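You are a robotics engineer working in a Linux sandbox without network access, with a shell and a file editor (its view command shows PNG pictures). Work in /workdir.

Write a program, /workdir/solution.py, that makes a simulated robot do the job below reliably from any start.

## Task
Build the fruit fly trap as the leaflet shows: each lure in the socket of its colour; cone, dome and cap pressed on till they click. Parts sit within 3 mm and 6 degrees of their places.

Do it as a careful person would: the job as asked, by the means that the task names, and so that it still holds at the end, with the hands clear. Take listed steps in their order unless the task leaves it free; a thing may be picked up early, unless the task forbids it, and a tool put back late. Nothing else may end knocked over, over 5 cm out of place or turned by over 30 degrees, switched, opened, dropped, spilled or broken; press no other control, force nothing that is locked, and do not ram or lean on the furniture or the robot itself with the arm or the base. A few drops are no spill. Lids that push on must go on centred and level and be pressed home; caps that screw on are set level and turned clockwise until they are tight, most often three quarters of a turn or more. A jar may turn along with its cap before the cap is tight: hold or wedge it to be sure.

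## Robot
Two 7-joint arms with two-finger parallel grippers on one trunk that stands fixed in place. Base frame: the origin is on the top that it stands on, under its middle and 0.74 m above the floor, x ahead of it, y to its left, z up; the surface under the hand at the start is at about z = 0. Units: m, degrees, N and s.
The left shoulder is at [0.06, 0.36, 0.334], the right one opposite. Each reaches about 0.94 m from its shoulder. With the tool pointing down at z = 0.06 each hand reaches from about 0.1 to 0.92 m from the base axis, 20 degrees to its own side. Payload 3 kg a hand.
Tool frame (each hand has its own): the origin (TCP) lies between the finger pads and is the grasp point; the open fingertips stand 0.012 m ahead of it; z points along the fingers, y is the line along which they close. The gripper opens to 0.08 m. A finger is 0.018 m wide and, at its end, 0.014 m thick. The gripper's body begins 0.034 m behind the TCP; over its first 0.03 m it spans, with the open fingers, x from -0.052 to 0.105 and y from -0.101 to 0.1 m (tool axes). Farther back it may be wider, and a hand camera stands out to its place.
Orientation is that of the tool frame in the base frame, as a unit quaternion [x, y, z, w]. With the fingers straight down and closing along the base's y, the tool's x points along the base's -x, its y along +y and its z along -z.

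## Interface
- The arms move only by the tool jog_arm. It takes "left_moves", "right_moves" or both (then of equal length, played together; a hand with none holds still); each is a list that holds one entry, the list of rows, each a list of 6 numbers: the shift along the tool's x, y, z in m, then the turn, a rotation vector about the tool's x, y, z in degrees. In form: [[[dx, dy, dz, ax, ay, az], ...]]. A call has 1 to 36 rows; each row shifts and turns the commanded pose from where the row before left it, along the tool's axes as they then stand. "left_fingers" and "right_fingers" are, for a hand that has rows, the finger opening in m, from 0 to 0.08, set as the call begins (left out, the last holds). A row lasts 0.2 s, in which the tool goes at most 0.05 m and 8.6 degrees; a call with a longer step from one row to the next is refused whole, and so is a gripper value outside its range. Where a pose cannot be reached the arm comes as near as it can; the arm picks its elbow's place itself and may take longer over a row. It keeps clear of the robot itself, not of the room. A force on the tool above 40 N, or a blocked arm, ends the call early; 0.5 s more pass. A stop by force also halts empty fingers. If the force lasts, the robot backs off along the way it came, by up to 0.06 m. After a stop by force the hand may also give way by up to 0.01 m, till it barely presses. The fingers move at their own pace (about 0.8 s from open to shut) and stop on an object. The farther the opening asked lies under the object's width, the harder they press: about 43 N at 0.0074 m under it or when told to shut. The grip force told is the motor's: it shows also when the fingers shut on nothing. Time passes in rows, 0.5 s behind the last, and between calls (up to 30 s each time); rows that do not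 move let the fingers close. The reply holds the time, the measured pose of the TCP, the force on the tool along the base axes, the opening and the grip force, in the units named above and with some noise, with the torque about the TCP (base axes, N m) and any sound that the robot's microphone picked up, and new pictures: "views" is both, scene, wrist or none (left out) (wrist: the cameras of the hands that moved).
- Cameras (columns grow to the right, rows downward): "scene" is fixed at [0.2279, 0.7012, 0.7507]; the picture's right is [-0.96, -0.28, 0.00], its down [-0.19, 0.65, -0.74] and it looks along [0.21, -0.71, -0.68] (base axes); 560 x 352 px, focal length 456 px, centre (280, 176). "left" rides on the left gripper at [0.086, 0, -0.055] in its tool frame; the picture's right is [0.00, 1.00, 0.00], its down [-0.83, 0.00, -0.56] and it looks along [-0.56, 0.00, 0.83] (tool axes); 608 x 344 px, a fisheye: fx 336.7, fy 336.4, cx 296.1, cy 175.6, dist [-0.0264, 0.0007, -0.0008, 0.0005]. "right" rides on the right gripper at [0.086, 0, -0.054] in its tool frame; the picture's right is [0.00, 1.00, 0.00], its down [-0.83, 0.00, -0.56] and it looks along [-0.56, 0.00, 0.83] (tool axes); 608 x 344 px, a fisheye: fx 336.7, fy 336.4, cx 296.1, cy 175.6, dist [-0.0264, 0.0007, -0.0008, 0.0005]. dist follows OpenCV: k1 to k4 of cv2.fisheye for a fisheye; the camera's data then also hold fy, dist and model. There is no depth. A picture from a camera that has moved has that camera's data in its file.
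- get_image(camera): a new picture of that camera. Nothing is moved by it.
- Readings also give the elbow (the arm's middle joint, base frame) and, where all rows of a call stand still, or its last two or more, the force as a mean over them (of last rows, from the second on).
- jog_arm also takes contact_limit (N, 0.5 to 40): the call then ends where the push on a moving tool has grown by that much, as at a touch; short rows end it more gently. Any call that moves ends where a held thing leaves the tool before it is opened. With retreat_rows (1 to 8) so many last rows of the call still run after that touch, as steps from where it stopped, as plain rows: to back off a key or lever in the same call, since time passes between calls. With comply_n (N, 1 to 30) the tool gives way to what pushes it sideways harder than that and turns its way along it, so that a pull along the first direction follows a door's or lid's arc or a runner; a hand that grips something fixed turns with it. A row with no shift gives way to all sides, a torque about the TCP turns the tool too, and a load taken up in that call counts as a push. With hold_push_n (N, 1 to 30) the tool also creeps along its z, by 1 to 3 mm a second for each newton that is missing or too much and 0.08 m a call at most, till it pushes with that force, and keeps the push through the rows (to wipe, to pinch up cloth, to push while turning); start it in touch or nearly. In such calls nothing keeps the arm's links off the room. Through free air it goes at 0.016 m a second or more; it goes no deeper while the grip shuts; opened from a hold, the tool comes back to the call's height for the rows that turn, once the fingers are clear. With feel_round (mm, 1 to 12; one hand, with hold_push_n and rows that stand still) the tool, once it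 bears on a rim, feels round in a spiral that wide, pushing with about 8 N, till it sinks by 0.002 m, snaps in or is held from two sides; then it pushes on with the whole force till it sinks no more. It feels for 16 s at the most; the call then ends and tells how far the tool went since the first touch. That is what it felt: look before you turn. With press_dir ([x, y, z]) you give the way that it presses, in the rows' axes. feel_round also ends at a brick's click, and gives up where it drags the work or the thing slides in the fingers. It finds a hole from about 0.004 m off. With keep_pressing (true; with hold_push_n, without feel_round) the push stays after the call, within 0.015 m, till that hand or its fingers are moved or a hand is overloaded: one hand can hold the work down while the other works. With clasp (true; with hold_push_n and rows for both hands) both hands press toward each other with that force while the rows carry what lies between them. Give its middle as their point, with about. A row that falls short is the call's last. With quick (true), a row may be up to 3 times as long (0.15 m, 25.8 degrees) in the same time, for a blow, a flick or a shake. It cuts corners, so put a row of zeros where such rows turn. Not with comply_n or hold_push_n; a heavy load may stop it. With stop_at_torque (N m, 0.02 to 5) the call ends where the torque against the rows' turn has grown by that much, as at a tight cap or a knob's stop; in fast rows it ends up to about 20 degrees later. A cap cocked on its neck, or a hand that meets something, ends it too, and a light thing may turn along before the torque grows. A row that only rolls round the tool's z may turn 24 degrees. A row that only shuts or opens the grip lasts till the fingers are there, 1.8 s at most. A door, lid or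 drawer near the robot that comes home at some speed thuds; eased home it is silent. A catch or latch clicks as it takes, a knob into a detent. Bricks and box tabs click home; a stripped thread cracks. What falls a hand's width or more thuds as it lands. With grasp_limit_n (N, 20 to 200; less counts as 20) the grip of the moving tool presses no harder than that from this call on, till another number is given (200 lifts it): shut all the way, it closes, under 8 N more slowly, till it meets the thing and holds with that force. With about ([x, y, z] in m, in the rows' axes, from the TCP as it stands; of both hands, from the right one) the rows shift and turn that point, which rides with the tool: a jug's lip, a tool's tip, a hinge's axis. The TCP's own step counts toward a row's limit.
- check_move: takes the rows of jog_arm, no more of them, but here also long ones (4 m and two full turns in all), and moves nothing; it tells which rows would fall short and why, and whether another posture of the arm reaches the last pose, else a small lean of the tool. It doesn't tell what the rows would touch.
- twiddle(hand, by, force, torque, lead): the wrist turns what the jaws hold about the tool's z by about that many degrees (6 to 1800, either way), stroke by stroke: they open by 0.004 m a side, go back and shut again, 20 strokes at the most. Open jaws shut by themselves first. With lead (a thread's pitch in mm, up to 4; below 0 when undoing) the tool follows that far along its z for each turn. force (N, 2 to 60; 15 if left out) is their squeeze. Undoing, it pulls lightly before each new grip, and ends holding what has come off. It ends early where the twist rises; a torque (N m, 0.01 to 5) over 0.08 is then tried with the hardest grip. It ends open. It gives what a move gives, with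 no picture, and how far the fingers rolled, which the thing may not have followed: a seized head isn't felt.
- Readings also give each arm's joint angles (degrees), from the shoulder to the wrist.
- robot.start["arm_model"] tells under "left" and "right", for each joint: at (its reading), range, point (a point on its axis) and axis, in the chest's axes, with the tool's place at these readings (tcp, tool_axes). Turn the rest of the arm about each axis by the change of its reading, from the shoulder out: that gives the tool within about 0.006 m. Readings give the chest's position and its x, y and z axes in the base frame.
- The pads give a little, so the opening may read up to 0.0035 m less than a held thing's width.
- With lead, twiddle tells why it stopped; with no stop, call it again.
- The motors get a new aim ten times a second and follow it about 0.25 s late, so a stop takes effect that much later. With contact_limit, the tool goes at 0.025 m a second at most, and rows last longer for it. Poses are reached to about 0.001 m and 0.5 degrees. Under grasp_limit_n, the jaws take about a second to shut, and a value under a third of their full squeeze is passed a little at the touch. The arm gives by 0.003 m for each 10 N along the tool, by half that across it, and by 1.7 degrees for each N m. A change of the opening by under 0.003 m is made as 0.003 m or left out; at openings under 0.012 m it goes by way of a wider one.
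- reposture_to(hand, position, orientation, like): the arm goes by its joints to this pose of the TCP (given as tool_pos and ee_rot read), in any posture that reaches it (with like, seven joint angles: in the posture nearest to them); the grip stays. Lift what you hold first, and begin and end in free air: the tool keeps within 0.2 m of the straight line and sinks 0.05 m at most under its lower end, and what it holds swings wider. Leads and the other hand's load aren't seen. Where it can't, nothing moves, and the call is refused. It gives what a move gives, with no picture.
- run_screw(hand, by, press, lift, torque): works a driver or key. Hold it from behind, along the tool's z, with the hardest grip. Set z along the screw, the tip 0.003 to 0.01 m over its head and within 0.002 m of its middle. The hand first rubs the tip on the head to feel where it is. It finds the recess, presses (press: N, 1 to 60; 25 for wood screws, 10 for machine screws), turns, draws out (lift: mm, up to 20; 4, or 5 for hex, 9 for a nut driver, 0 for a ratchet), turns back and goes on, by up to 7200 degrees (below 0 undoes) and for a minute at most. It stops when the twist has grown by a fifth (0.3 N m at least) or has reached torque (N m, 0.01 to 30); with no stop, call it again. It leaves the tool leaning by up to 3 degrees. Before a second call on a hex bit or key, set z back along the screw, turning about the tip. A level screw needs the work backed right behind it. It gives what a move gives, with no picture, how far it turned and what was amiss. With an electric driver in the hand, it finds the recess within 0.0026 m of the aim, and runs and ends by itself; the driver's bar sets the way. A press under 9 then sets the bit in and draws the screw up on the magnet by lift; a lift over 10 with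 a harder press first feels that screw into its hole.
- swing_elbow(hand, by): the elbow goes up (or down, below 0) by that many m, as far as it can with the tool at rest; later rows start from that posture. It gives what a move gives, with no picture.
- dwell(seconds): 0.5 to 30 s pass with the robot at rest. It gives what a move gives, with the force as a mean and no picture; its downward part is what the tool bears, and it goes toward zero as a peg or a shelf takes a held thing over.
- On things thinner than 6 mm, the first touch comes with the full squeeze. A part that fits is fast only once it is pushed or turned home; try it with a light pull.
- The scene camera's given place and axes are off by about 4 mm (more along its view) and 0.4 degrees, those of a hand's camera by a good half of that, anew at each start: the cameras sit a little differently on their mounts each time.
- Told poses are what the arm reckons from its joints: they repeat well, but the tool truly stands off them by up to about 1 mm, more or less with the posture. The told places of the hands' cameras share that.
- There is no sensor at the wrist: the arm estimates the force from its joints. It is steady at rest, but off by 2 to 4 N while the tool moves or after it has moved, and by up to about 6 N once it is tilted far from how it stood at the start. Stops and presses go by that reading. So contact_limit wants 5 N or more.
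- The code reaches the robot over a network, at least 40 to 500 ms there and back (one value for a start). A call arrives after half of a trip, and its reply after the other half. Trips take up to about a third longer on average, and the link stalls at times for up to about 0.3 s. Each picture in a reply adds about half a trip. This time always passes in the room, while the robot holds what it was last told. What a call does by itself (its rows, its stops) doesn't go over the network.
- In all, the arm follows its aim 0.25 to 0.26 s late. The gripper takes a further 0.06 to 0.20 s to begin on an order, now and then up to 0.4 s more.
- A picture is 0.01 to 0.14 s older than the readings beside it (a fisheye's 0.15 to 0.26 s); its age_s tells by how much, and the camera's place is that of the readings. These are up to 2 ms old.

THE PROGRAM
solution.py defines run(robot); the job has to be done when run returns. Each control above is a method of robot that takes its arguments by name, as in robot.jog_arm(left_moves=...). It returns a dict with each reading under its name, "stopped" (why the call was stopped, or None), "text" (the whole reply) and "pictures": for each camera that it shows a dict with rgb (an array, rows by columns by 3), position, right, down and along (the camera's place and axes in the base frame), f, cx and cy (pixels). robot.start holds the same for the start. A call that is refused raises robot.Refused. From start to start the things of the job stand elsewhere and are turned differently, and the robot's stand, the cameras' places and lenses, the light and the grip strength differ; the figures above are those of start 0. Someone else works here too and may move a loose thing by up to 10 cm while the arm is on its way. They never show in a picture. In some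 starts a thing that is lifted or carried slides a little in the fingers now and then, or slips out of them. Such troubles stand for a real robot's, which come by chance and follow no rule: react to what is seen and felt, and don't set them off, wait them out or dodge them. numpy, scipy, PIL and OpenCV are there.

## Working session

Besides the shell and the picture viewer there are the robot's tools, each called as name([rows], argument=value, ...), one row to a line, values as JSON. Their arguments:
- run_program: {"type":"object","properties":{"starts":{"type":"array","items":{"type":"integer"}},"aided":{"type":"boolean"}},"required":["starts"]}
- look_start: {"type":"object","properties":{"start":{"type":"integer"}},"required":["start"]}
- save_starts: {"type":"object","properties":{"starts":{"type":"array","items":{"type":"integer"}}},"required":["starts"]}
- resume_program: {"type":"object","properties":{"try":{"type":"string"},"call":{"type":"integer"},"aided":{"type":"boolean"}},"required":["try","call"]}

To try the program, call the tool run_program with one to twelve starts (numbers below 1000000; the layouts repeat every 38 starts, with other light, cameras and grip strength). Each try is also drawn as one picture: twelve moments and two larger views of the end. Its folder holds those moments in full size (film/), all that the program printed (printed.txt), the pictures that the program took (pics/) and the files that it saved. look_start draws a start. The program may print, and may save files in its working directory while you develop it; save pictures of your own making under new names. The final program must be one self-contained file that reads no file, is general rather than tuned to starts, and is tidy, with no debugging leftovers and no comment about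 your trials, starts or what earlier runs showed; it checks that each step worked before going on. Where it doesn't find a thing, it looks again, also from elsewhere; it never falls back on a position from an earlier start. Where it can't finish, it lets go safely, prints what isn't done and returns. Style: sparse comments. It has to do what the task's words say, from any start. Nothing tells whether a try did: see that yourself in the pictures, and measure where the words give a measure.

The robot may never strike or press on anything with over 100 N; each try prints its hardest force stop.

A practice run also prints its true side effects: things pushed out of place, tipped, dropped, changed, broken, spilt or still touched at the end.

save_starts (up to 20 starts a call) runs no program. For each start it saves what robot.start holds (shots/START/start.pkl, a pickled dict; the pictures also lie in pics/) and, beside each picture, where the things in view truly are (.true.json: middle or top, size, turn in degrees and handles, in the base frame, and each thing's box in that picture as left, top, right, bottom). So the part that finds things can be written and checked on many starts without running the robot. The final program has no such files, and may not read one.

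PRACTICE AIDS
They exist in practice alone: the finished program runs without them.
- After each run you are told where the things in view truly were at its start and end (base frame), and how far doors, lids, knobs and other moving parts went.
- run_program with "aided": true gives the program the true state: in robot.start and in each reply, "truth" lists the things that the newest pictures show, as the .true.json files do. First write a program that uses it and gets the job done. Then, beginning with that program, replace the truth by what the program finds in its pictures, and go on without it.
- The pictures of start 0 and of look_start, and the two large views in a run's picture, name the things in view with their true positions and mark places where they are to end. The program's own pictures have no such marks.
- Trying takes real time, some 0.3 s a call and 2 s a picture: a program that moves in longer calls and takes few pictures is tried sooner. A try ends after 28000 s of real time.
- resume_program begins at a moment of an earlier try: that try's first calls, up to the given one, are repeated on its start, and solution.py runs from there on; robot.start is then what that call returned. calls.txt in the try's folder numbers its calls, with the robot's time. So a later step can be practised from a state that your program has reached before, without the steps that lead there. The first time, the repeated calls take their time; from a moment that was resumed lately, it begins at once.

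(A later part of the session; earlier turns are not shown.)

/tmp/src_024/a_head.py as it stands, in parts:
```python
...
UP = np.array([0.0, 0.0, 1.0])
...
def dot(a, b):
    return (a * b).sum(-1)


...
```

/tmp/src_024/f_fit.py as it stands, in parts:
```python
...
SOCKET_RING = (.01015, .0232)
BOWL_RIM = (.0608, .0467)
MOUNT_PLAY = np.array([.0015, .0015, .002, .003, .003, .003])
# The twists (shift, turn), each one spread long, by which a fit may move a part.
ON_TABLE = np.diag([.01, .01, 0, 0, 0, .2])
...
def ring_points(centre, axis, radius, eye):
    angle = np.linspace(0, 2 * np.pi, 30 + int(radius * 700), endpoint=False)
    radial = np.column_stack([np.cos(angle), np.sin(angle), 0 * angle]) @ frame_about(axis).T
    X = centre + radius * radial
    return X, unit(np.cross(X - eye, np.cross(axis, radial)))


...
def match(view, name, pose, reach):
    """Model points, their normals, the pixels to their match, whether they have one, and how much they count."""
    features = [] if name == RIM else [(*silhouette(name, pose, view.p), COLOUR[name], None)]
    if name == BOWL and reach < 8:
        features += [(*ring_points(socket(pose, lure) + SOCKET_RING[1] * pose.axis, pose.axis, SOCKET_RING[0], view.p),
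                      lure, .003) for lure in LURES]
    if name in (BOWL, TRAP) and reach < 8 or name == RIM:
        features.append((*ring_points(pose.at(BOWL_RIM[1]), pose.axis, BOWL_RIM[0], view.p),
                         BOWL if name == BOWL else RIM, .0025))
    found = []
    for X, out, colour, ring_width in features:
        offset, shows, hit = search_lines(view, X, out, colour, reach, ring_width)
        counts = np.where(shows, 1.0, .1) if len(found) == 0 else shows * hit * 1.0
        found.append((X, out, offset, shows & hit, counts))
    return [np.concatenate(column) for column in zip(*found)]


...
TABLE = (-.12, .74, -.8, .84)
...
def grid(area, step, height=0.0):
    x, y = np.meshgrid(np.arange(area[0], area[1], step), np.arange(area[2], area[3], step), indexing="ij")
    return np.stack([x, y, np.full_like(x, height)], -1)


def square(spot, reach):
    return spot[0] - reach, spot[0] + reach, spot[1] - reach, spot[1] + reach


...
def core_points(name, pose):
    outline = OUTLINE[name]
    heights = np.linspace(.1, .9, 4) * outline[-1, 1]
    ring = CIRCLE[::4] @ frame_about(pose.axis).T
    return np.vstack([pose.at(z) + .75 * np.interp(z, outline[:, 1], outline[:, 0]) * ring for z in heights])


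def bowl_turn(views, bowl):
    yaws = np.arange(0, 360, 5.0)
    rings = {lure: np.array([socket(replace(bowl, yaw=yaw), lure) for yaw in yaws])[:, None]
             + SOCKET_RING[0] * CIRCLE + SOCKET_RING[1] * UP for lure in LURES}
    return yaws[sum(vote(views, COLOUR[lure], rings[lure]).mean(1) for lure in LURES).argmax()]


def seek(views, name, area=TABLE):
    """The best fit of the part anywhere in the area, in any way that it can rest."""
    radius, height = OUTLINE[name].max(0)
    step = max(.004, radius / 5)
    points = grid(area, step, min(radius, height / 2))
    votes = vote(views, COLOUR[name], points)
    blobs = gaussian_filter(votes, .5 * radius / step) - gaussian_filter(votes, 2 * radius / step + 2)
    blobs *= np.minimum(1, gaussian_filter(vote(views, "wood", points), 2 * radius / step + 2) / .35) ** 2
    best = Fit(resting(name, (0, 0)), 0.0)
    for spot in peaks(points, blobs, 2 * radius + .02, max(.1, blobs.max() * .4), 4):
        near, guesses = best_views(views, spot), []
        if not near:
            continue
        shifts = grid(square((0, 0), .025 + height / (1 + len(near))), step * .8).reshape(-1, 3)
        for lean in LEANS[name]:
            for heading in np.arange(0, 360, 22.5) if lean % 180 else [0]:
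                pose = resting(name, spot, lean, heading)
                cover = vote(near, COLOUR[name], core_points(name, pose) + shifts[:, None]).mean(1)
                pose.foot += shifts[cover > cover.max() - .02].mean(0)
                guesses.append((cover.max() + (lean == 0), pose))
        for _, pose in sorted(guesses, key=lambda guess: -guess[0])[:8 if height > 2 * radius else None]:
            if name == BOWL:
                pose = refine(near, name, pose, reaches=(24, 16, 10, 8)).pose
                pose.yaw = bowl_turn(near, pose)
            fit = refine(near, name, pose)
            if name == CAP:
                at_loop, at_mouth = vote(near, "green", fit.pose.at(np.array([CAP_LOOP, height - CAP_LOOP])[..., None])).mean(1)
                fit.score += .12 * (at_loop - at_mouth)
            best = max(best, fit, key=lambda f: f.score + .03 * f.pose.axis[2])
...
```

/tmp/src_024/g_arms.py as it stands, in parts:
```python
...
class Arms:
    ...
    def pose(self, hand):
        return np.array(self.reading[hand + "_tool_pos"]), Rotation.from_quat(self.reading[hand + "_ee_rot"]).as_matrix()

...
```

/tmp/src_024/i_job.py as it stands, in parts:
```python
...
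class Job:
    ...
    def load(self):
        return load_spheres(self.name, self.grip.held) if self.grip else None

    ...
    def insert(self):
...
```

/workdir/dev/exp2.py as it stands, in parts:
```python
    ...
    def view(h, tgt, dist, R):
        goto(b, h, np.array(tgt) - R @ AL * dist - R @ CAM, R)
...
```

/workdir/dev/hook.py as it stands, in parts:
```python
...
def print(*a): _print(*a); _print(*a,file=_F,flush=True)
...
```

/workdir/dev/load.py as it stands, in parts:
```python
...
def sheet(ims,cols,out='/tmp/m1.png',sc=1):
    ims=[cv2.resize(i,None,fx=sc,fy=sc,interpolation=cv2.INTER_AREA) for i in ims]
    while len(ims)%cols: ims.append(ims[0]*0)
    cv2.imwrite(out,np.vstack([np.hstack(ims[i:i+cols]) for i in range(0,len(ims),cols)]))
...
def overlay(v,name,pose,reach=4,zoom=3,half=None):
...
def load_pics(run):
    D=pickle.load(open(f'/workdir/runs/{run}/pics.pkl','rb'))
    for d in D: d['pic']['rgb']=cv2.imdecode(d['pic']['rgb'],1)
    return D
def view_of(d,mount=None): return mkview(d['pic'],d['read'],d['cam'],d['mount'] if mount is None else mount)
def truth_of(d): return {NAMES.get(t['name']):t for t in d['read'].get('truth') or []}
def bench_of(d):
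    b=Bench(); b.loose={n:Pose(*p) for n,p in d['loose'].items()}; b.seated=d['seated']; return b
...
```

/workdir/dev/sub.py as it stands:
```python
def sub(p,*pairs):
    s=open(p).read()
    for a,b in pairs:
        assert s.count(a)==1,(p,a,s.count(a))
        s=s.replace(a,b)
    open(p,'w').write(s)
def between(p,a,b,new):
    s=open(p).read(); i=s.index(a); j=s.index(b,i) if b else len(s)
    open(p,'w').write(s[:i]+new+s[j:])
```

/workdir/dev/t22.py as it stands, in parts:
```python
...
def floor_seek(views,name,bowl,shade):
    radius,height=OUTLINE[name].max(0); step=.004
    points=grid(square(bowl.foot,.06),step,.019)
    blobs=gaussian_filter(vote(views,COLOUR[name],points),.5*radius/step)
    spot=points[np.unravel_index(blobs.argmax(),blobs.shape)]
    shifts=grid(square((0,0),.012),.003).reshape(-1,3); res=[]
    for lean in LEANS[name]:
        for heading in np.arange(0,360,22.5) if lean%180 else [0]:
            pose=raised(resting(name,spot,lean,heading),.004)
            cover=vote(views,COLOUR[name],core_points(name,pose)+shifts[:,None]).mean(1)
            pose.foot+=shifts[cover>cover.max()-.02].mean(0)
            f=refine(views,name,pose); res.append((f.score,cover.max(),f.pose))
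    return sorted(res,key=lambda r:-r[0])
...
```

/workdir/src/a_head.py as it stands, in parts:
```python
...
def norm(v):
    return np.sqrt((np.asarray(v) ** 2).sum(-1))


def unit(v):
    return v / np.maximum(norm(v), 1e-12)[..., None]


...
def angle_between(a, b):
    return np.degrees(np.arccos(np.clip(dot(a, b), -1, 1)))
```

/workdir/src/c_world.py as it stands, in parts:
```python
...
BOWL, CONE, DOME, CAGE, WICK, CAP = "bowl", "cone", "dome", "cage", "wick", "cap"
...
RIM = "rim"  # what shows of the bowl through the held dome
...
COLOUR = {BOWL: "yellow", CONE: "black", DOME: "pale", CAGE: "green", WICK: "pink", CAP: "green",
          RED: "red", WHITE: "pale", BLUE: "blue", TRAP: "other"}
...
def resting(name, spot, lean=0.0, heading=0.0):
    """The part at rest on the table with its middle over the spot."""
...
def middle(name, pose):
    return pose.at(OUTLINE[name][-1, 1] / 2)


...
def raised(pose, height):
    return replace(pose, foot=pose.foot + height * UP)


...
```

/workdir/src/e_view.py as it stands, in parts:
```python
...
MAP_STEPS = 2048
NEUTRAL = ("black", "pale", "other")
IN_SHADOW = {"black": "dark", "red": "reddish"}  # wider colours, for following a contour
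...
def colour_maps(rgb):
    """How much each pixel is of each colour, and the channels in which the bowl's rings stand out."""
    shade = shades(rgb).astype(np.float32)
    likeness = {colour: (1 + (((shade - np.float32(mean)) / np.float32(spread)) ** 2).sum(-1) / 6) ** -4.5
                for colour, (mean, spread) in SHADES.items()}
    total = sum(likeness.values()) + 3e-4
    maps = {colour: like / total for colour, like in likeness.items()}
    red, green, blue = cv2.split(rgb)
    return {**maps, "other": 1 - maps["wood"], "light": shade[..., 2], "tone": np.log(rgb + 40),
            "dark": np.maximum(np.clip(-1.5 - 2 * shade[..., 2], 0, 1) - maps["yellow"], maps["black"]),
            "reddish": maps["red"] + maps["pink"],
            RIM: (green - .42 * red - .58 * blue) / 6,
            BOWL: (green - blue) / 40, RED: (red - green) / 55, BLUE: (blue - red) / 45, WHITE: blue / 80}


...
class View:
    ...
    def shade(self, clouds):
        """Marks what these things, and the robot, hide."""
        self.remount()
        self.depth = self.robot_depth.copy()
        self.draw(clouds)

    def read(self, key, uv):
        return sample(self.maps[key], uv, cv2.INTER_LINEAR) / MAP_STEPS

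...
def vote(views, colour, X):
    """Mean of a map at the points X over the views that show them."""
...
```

View /tmp/m1.png

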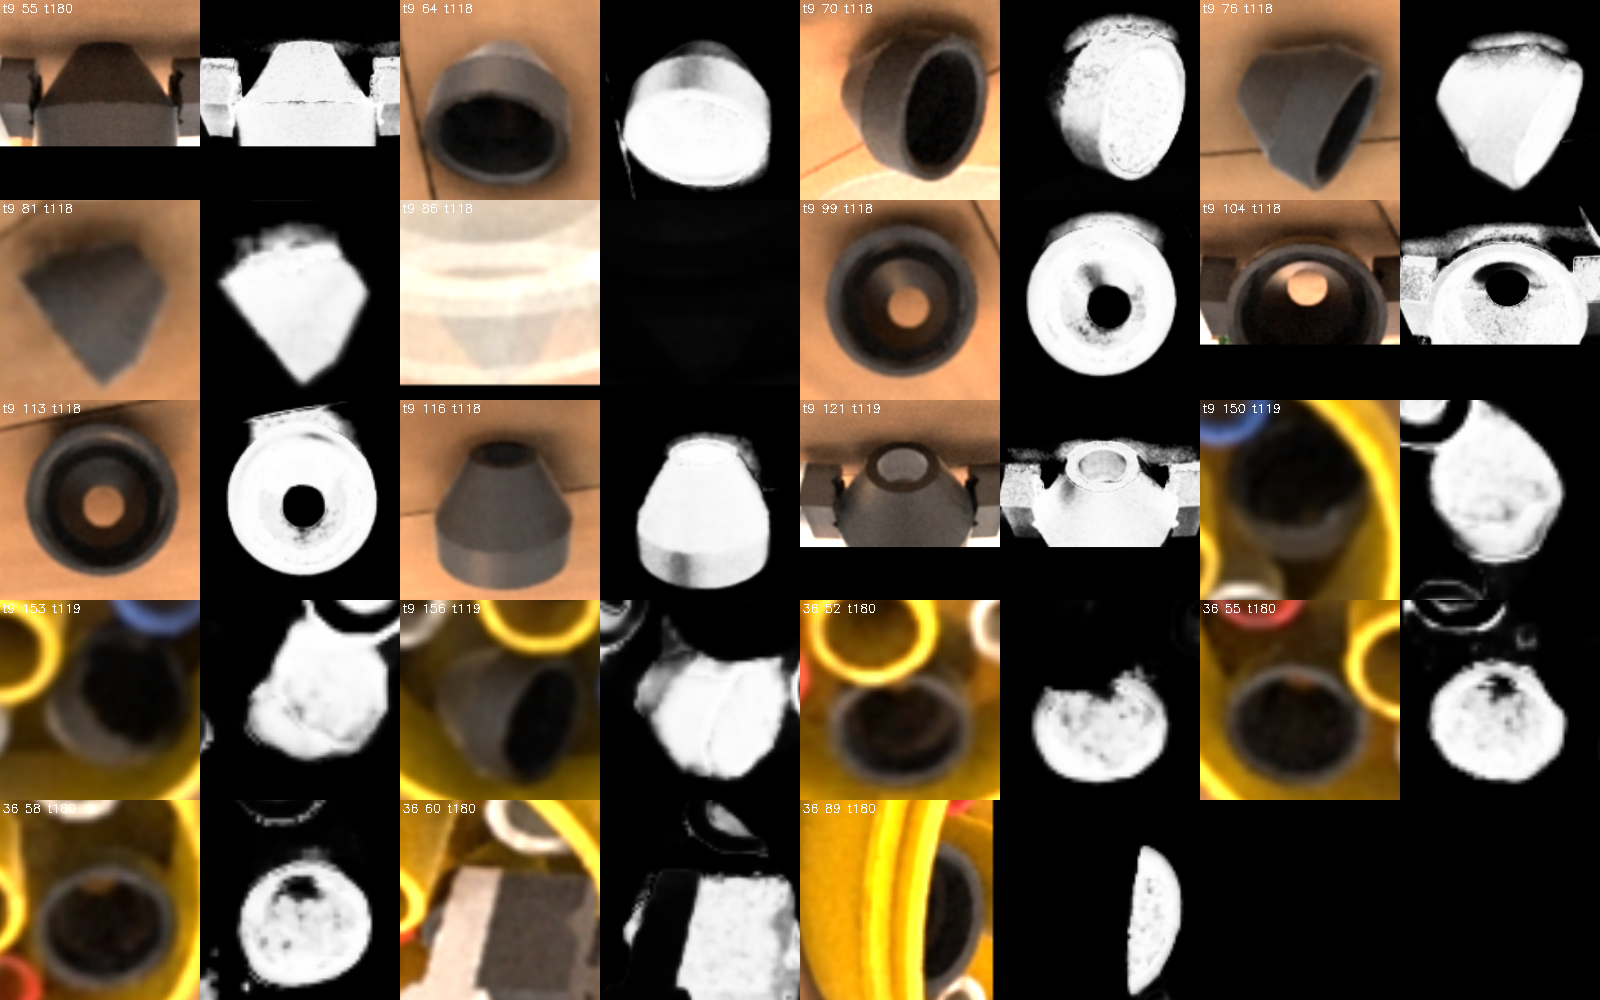

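```bash
cd /workdir && python - <<'E'
import sys; sys.path.insert(0,'dev')
from sub import *
sub('src/e_view.py',
('''NEUTRAL = ("black", "pale", "other")''','''NEUTRAL = ("black", "dark", "pale", "other")'''),
('''            "reddish": maps["red"] + maps["pink"],''','''            "hollow": -shade[..., 2], "reddish": maps["red"] + maps["pink"],'''))
sub('src/f_fit.py',
('''BOWL_RIM = (.0608, .0467)
''','''BOWL_RIM = (.0608, .0467)
CONE_MOUTH = 0.0157
'''),
('''    return X, unit(np.cross(X - eye, np.cross(axis, radial)))
''','''    return X, unit(np.cross(X - eye, np.cross(axis, radial))) * np.sign(dot(eye - centre, axis))
'''),
('''    if name == BOWL and reach < 8:
''','''    if name == CONE and angle_between(unit(view.p - pose.foot), pose.axis) > 102:
        features.append((*ring_points(pose.foot, pose.axis, CONE_MOUTH, view.p), "hollow", None))
    if name == BOWL and reach < 8:
'''),
('''if len(found) == 0 else shows * hit * 1.0''','''if ring_width is None or name == RIM else shows * hit * 1.0'''),
('''                cover = vote(near, COLOUR[name], core_points(name, pose) + shifts[:, None]).mean(1)
                pose.foot += shifts[cover > cover.max() - .02].mean(0)
                guesses.append((cover.max() + (lean == 0), pose))
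''','''                guesses.append((cover_colour(near, name, pose, shifts) + (lean % 180 == 0), pose))
'''),
('''            cover = vote(near, COLOUR[name], core_points(name, pose) + shifts[:, None]).mean(1)
            pose.foot += shifts[cover > cover.max() - .02].mean(0)
            guesses.append((cover.max() + .03 * axis[2], pose))
''','''            guesses.append((cover_colour(near, name, pose, shifts) + .03 * axis[2], pose))
'''),
('''def bowl_turn(views, bowl):''','''def cover_colour(views, name, pose, shifts):
    """Shifts the pose to where the part covers most of its colour; returns how much that is."""
    cover = vote(views, IN_SHADOW.get(COLOUR[name], COLOUR[name]), core_points(name, pose) + shifts[:, None]).mean(1)
    pose.foot += shifts[cover > cover.max() - .02].mean(0)
    return cover.max()


def bowl_turn(views, bowl):'''),
)
E
cat > dev/t25.py <<'E'
exec(open('/workdir/dev/load.py').read())
X,o=ring_points(np.zeros(3),UP,.01,np.array([0,.1,-1.])); print('out',dot(X,o).min())
ims=[]
for run,ns in (('023_start9',([45,48],[50],[64],[70],[76],[81],[99],[113],[116])),):
    D=load_pics(run)
    for n in ns:
        ds=[d for d in D if d['n'] in n]; V=[view_of(d) for d in ds]; t=truth_of(ds[0]).get(CONE) or t; b=bench_of(ds[0]); b.leaflet=[]
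        if not V: continue
        f=seek(b.shade(V,CONE),CONE,square(t['centre'],.14))
        print(n,len(V),t['tilt'],'%.2f'%f.score,f.pose.axis.round(2),((middle(CONE,f.pose)-t['centre'])*1000).round()); ims.append(overlay(V[-1],CONE,f.pose))
sheet(ims,5)
E
python dev/t25.py; sed -i 's/cover=vote(views,COLOUR\[name\]/cover=vote(views,"dark"/' dev/t22.py; cp /tmp/m1.png /tmp/m2.png; python dev/t22.py | grep -v "mode 1"; cat dev/tsurvey.py
```

```text
out 0.009940140862548897
023_start5 [0.238, -0.027, 0.019] 119 -10.0
  mode 0 3 0.60 [ 0.21 -0.84 -0.5 ] e[ 1. -0.  0.] | 0.50 [-0.16 -0.85 -0.5 ] e[-3.  0.  0.] | 0.49 [0. 0. 1.] e[-6.  2.  0.]
  mode 0 5 0.65 [ 0.17 -0.85 -0.5 ] e[0. 0. 0.] | 0.44 [-0.79  0.36 -0.5 ] e[-3.  5.  0.] | 0.44 [ 0.59  0.63 -0.5 ] e[2. 6. 0.]
  mode 2 3 0.67 [ 0.21 -0.84 -0.5 ] e[1. 0. 0.] | 0.56 [-0.23 -0.84 -0.5 ] e[-3.  1.  0.] | 0.49 [0. 0. 1.] e[-5.  3.  0.]
  mode 2 5 0.71 [ 0.16 -0.85 -0.5 ] e[0. 1. 0.] | 0.47 [-0.79  0.35 -0.5 ] e[-3.  5.  0.] | 0.46 [ 0.59  0.63 -0.5 ] e[2. 6. 0.]
023_start9 [0.195, 0.004, 0.019] 119 162.0
  mode 0 3 0.74 [-0.48 -0.72 -0.5 ] e[ 1. -2.  0.] | 0.60 [-0.01  0.87 -0.5 ] e[4. 6. 0.] | 0.60 [0. 0. 1.] e[ 3. -2.  0.]
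  mode 2 3 0.73 [-0.48 -0.72 -0.5 ] e[ 1. -2.  0.] | 0.62 [-0.04  0.86 -0.5 ] e[3. 6. 0.] | 0.61 [0. 0. 1.] e[ 4. -2.  0.]
023_start36 [0.305, 0.196, 0.019] 180 96.0
  mode 0 3 0.47 [-0.04 -0.87 -0.5 ] e[ -1. -13.   0.] | 0.42 [-0.69 -0.53 -0.5 ] e[ -1. -10.   0.] | 0.40 [0. 0. 1.] e[-1. -9.  0.]
  mode 2 3 0.48 [ 0.03 -0.87 -0.5 ] e[ -0. -13.   0.] | 0.43 [-0.65 -0.57 -0.5 ] e[-2. -9.  0.] | 0.42 [0. 0. 1.] e[-2. -9.  0.]
023_start37 [0.199, -0.048, 0.024] 113 -40.0
  mode 0 3 0.71 [0.56 0.72 0.41] [-0. -0.  1.]
  mode 0 5 0.75 [-0.56 -0.72 -0.41] [-1. -1. -0.]
  mode 2 3 0.81 [0.57 0.71 0.4 ] [-1. -1.  0.]
  mode 2 5 0.81 [-0.57 -0.72 -0.4 ] [-1. -0. -0.]
exec(open('/workdir/dev/load.py').read())
import time
for f in sorted(glob.glob('runs/008_*/survey.pkl')):
    V,T,M=load_survey(f); t=time.time(); L=find_leaflet(V); c,h,R=L[0]; foot=c-R@[.012,0,.161]; hd=np.degrees(np.arctan2(-R[0,1],R[1,1]))
    tl=T['leaflet']; e=turn(UP,tl['yaw']+90).T@(foot-np.array(tl['centre']))
    P={}; S={}
    for n in (BOWL,DOME,CAP,CAGE,WICK,RED,BLUE,CONE,WHITE):
        for v in V: v.shade([box_points(*b) for b in L]+[c for m,p in P.items() for c in part_points(m,p)])
        ft=seek(V,n); P[n]=ft.pose; S[n]=ft.score
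        if n==BLUE: P=calibrate(V,P,shader(P),4)
    P=calibrate(V,P,shader(P),2); S={n:refine(shader(P)(V,n),n,P[n],reaches=(4,)).score for n in P}
    print(f[9:16],(e[:2]*1000).round(),(hd-tl['yaw']-90).round(1),'%.0fs'%(time.time()-t),' '.join('%s %.2f %.1f%s'%(n[:4],S[n],norm((middle(n,P[n])-T[n]['centre'])[:2])*1000,'' if P[n].axis[2]>.99 else ' TILT') for n in P),'yaw %.1f'%((P[BOWL].yaw-T[BOWL]['yaw']+180)%360-180))Traceback (most recent call last):
  File "/workdir/dev/t25.py", line 7, in <module>
    ds=[d for d in D if d['n'] in n]; V=[view_of(d) for d in ds]; t=truth_of(ds[0]).get(CONE) or t; b=bench_of(ds[0]); b.leaflet=[]
                                                                                                 ^
NameError: name 't' is not defined
```

View /tmp/m2.png

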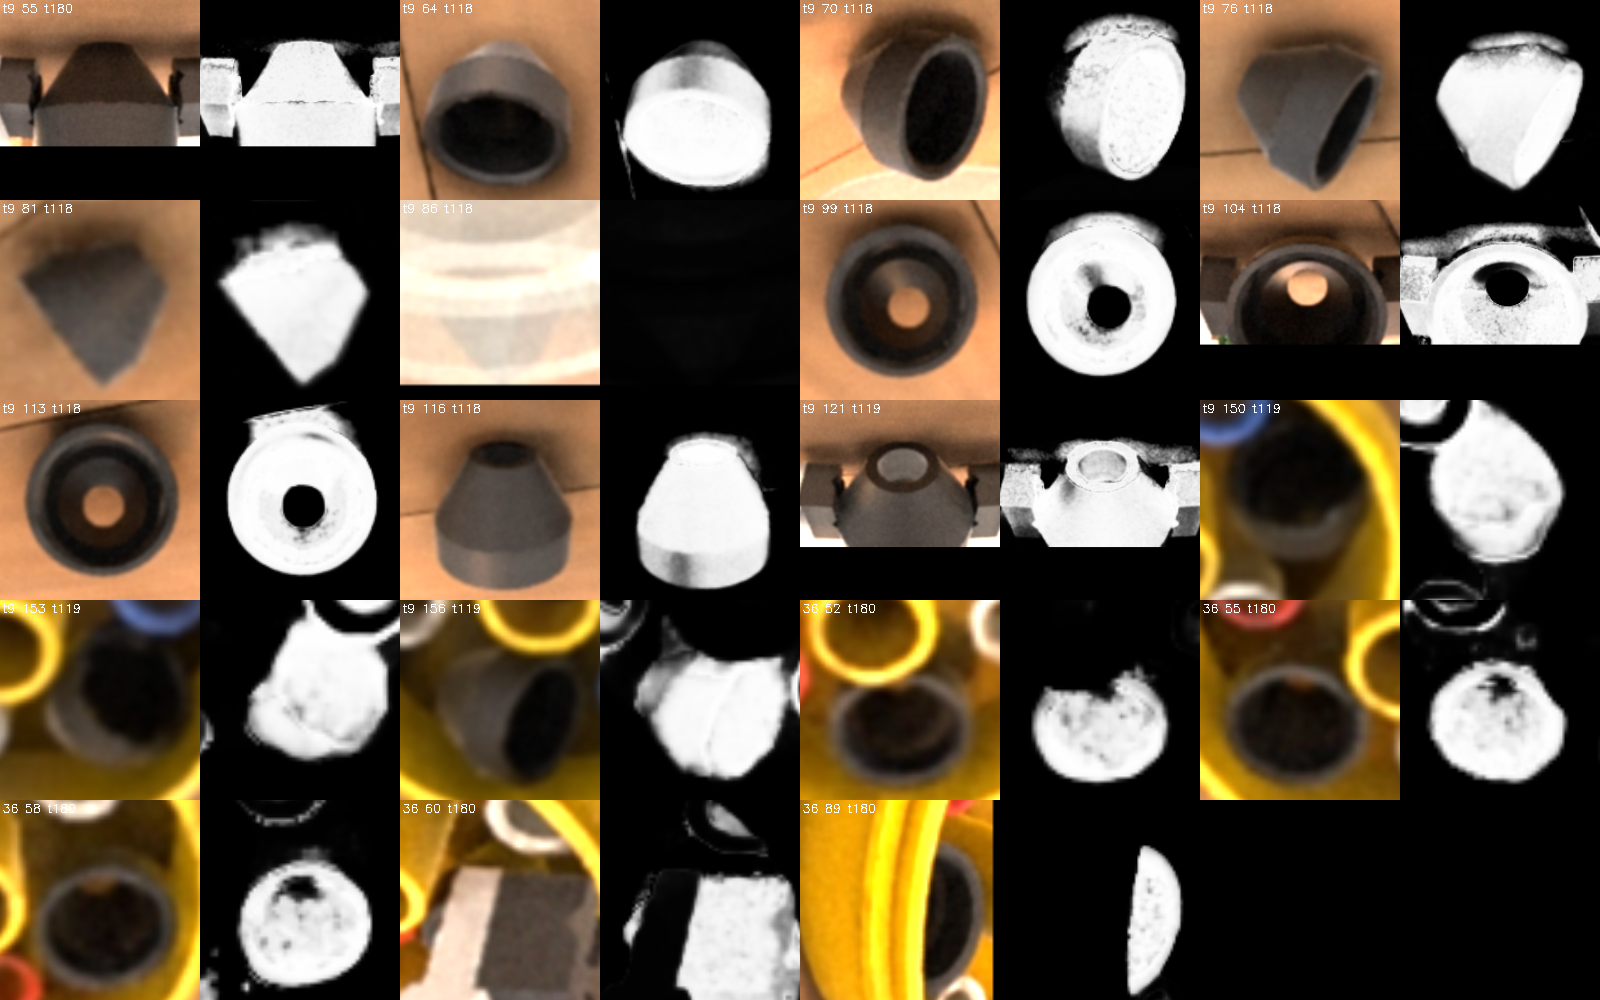

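```bash
cd /workdir && python - <<'E'
import sys; sys.path.insert(0,'dev')
from sub import *
sub('src/f_fit.py',
('''def seek(views, name, area=TABLE):
    """The best fit of the part anywhere in the area, in any way that it can rest."""''','''def seek(views, name, area=TABLE, floor=0.0):
    """The best fit of the part anywhere in the area, in any way that it can rest on the table or the bowl's floor."""'''),
('''    points = grid(area, step, min(radius, height / 2))
    votes = vote(views, COLOUR[name], points)
''','''    points = grid(area, step, floor + min(radius, height / 2))
    votes = vote(views, COLOUR[name], points)
    ground = vote(views, COLOUR[BOWL] if floor else "wood", points)
'''),
('''gaussian_filter(vote(views, "wood", points), 2''','''gaussian_filter(ground, 2'''),
('''                pose = resting(name, spot, lean, heading)
                guesses''','''                pose = raised(resting(name, spot, lean, heading), floor)
                guesses'''))
sub('src/e_view.py',
('''    red, green, blue = cv2.split(rgb)
''','''    dark = -1.5 - 2 * shade[..., 2]
    maps["black"] = np.maximum(maps["black"], np.clip(dark - 2, 0, 1) - maps["yellow"])
    red, green, blue = cv2.split(rgb)
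'''),('''np.clip(-1.5 - 2 * shade[..., 2], 0, 1) - maps["yellow"], maps["black"]),''','''np.clip(dark, 0, 1) - maps["yellow"], maps["black"]),'''))
E
cat > dev/t25.py <<'E'
exec(open('/workdir/dev/load.py').read())
ims=[]
for run,ns in (('023_start9',([45,48],[50],[64],[70],[76],[81],[99],[113],[116])),('023_start9',([150,153],[150,153,156],[150],[153],[156])),('023_start36',([52,55],[52,55,58],[52],[55],[58])),('023_start5',([52,54,57],[52,54,57,60,62],[54],[57],[60],[62]))):
    D=load_pics(run)
    for n in ns:
        ds=[d for d in D if d['n'] in n]; V=[view_of(d) for d in ds]
        if not V: continue
        t=truth_of([d for d in D if d['n']>=n[-1] and CONE in truth_of(d)][0])[CONE]; b=bench_of(ds[0]); b.leaflet=[]
        inb=norm((b.loose[BOWL].foot-t['centre'])[:2])<.05
        f=seek(b.shade(V,CONE,bare=inb),CONE,square(b.loose[BOWL].foot,.07) if inb else square(t['centre'],.14),.004*inb)
        print(n,len(V),t['tilt'],'%.2f'%f.score,f.pose.axis.round(2),((middle(CONE,f.pose)-t['centre'])*1000).round()); ims.append(overlay(V[-1],CONE,f.pose))
sheet(ims,7,sc=.75)
E
python dev/t25.py
```

```text
[45, 48] 1 180 0.70 [0. 0. 1.] [-10.   5.   0.]
[50] 1 180 0.72 [ 0.  0. -1.] [ 1. -1.  0.]
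[64] 1 118 0.55 [0. 0. 1.] [4. 3. 0.]
[70] 1 118 0.51 [-0.23 -0.84 -0.5 ] [1. 2. 0.]
[76] 1 118 0.66 [-0.3  -0.81 -0.5 ] [1. 0. 0.]
[81] 1 118 0.83 [-0.27 -0.82 -0.5 ] [-0. -1.  0.]
[99] 1 118 0.74 [-0.51 -0.7  -0.5 ] [-2. -0.  0.]
[113] 1 118 0.67 [-0.74  0.45 -0.5 ] [0. 2. 0.]
[116] 1 118 0.83 [-0.83  0.25 -0.5 ] [2. 0. 0.]
[150, 153] 2 119 0.74 [-0.5 -0.7 -0.5] [ 0. -1.  0.]
[150, 153, 156] 3 119 0.75 [-0.49 -0.71 -0.5 ] [ 1. -2.  0.]
[150] 1 119 0.73 [0. 0. 1.] [-1. -1.  0.]
[153] 1 119 0.76 [-0.48 -0.72 -0.5 ] [ 1. -1.  0.]
[156] 1 119 0.63 [-0.3   0.81 -0.5 ] [3. 3. 0.]
[52, 55] 2 180 0.49 [0. 0. 1.] [  3. -10.   0.]
[52, 55, 58] 3 180 0.61 [ 0. -0. -1.] [-0. -0.  0.]
[52] 1 180 0.54 [0. 0. 1.] [-3. -8.  0.]
[55] 1 180 0.66 [0. 0. 1.] [  3. -11.   0.]
[58] 1 180 0.64 [0. 0. 1.] [-9. -6.  0.]
[52, 54, 57] 3 119 0.61 [ 0.22 -0.84 -0.5 ] [1. 0. 0.]
[52, 54, 57, 60, 62] 5 119 0.65 [ 0.17 -0.85 -0.5 ] [0. 0. 0.]
[54] 1 119 0.62 [0. 0. 1.] [-6.  1.  0.]
[57] 1 119 0.48 [0. 0. 1.] [ 2. -3.  0.]
[60] 1 119 0.42 [-0.31 -0.81 -0.5 ] [-3.  8.  0.]
[62] 1 119 0.83 [ 0.16 -0.85 -0.5 ] [0. 1. 0.]
```

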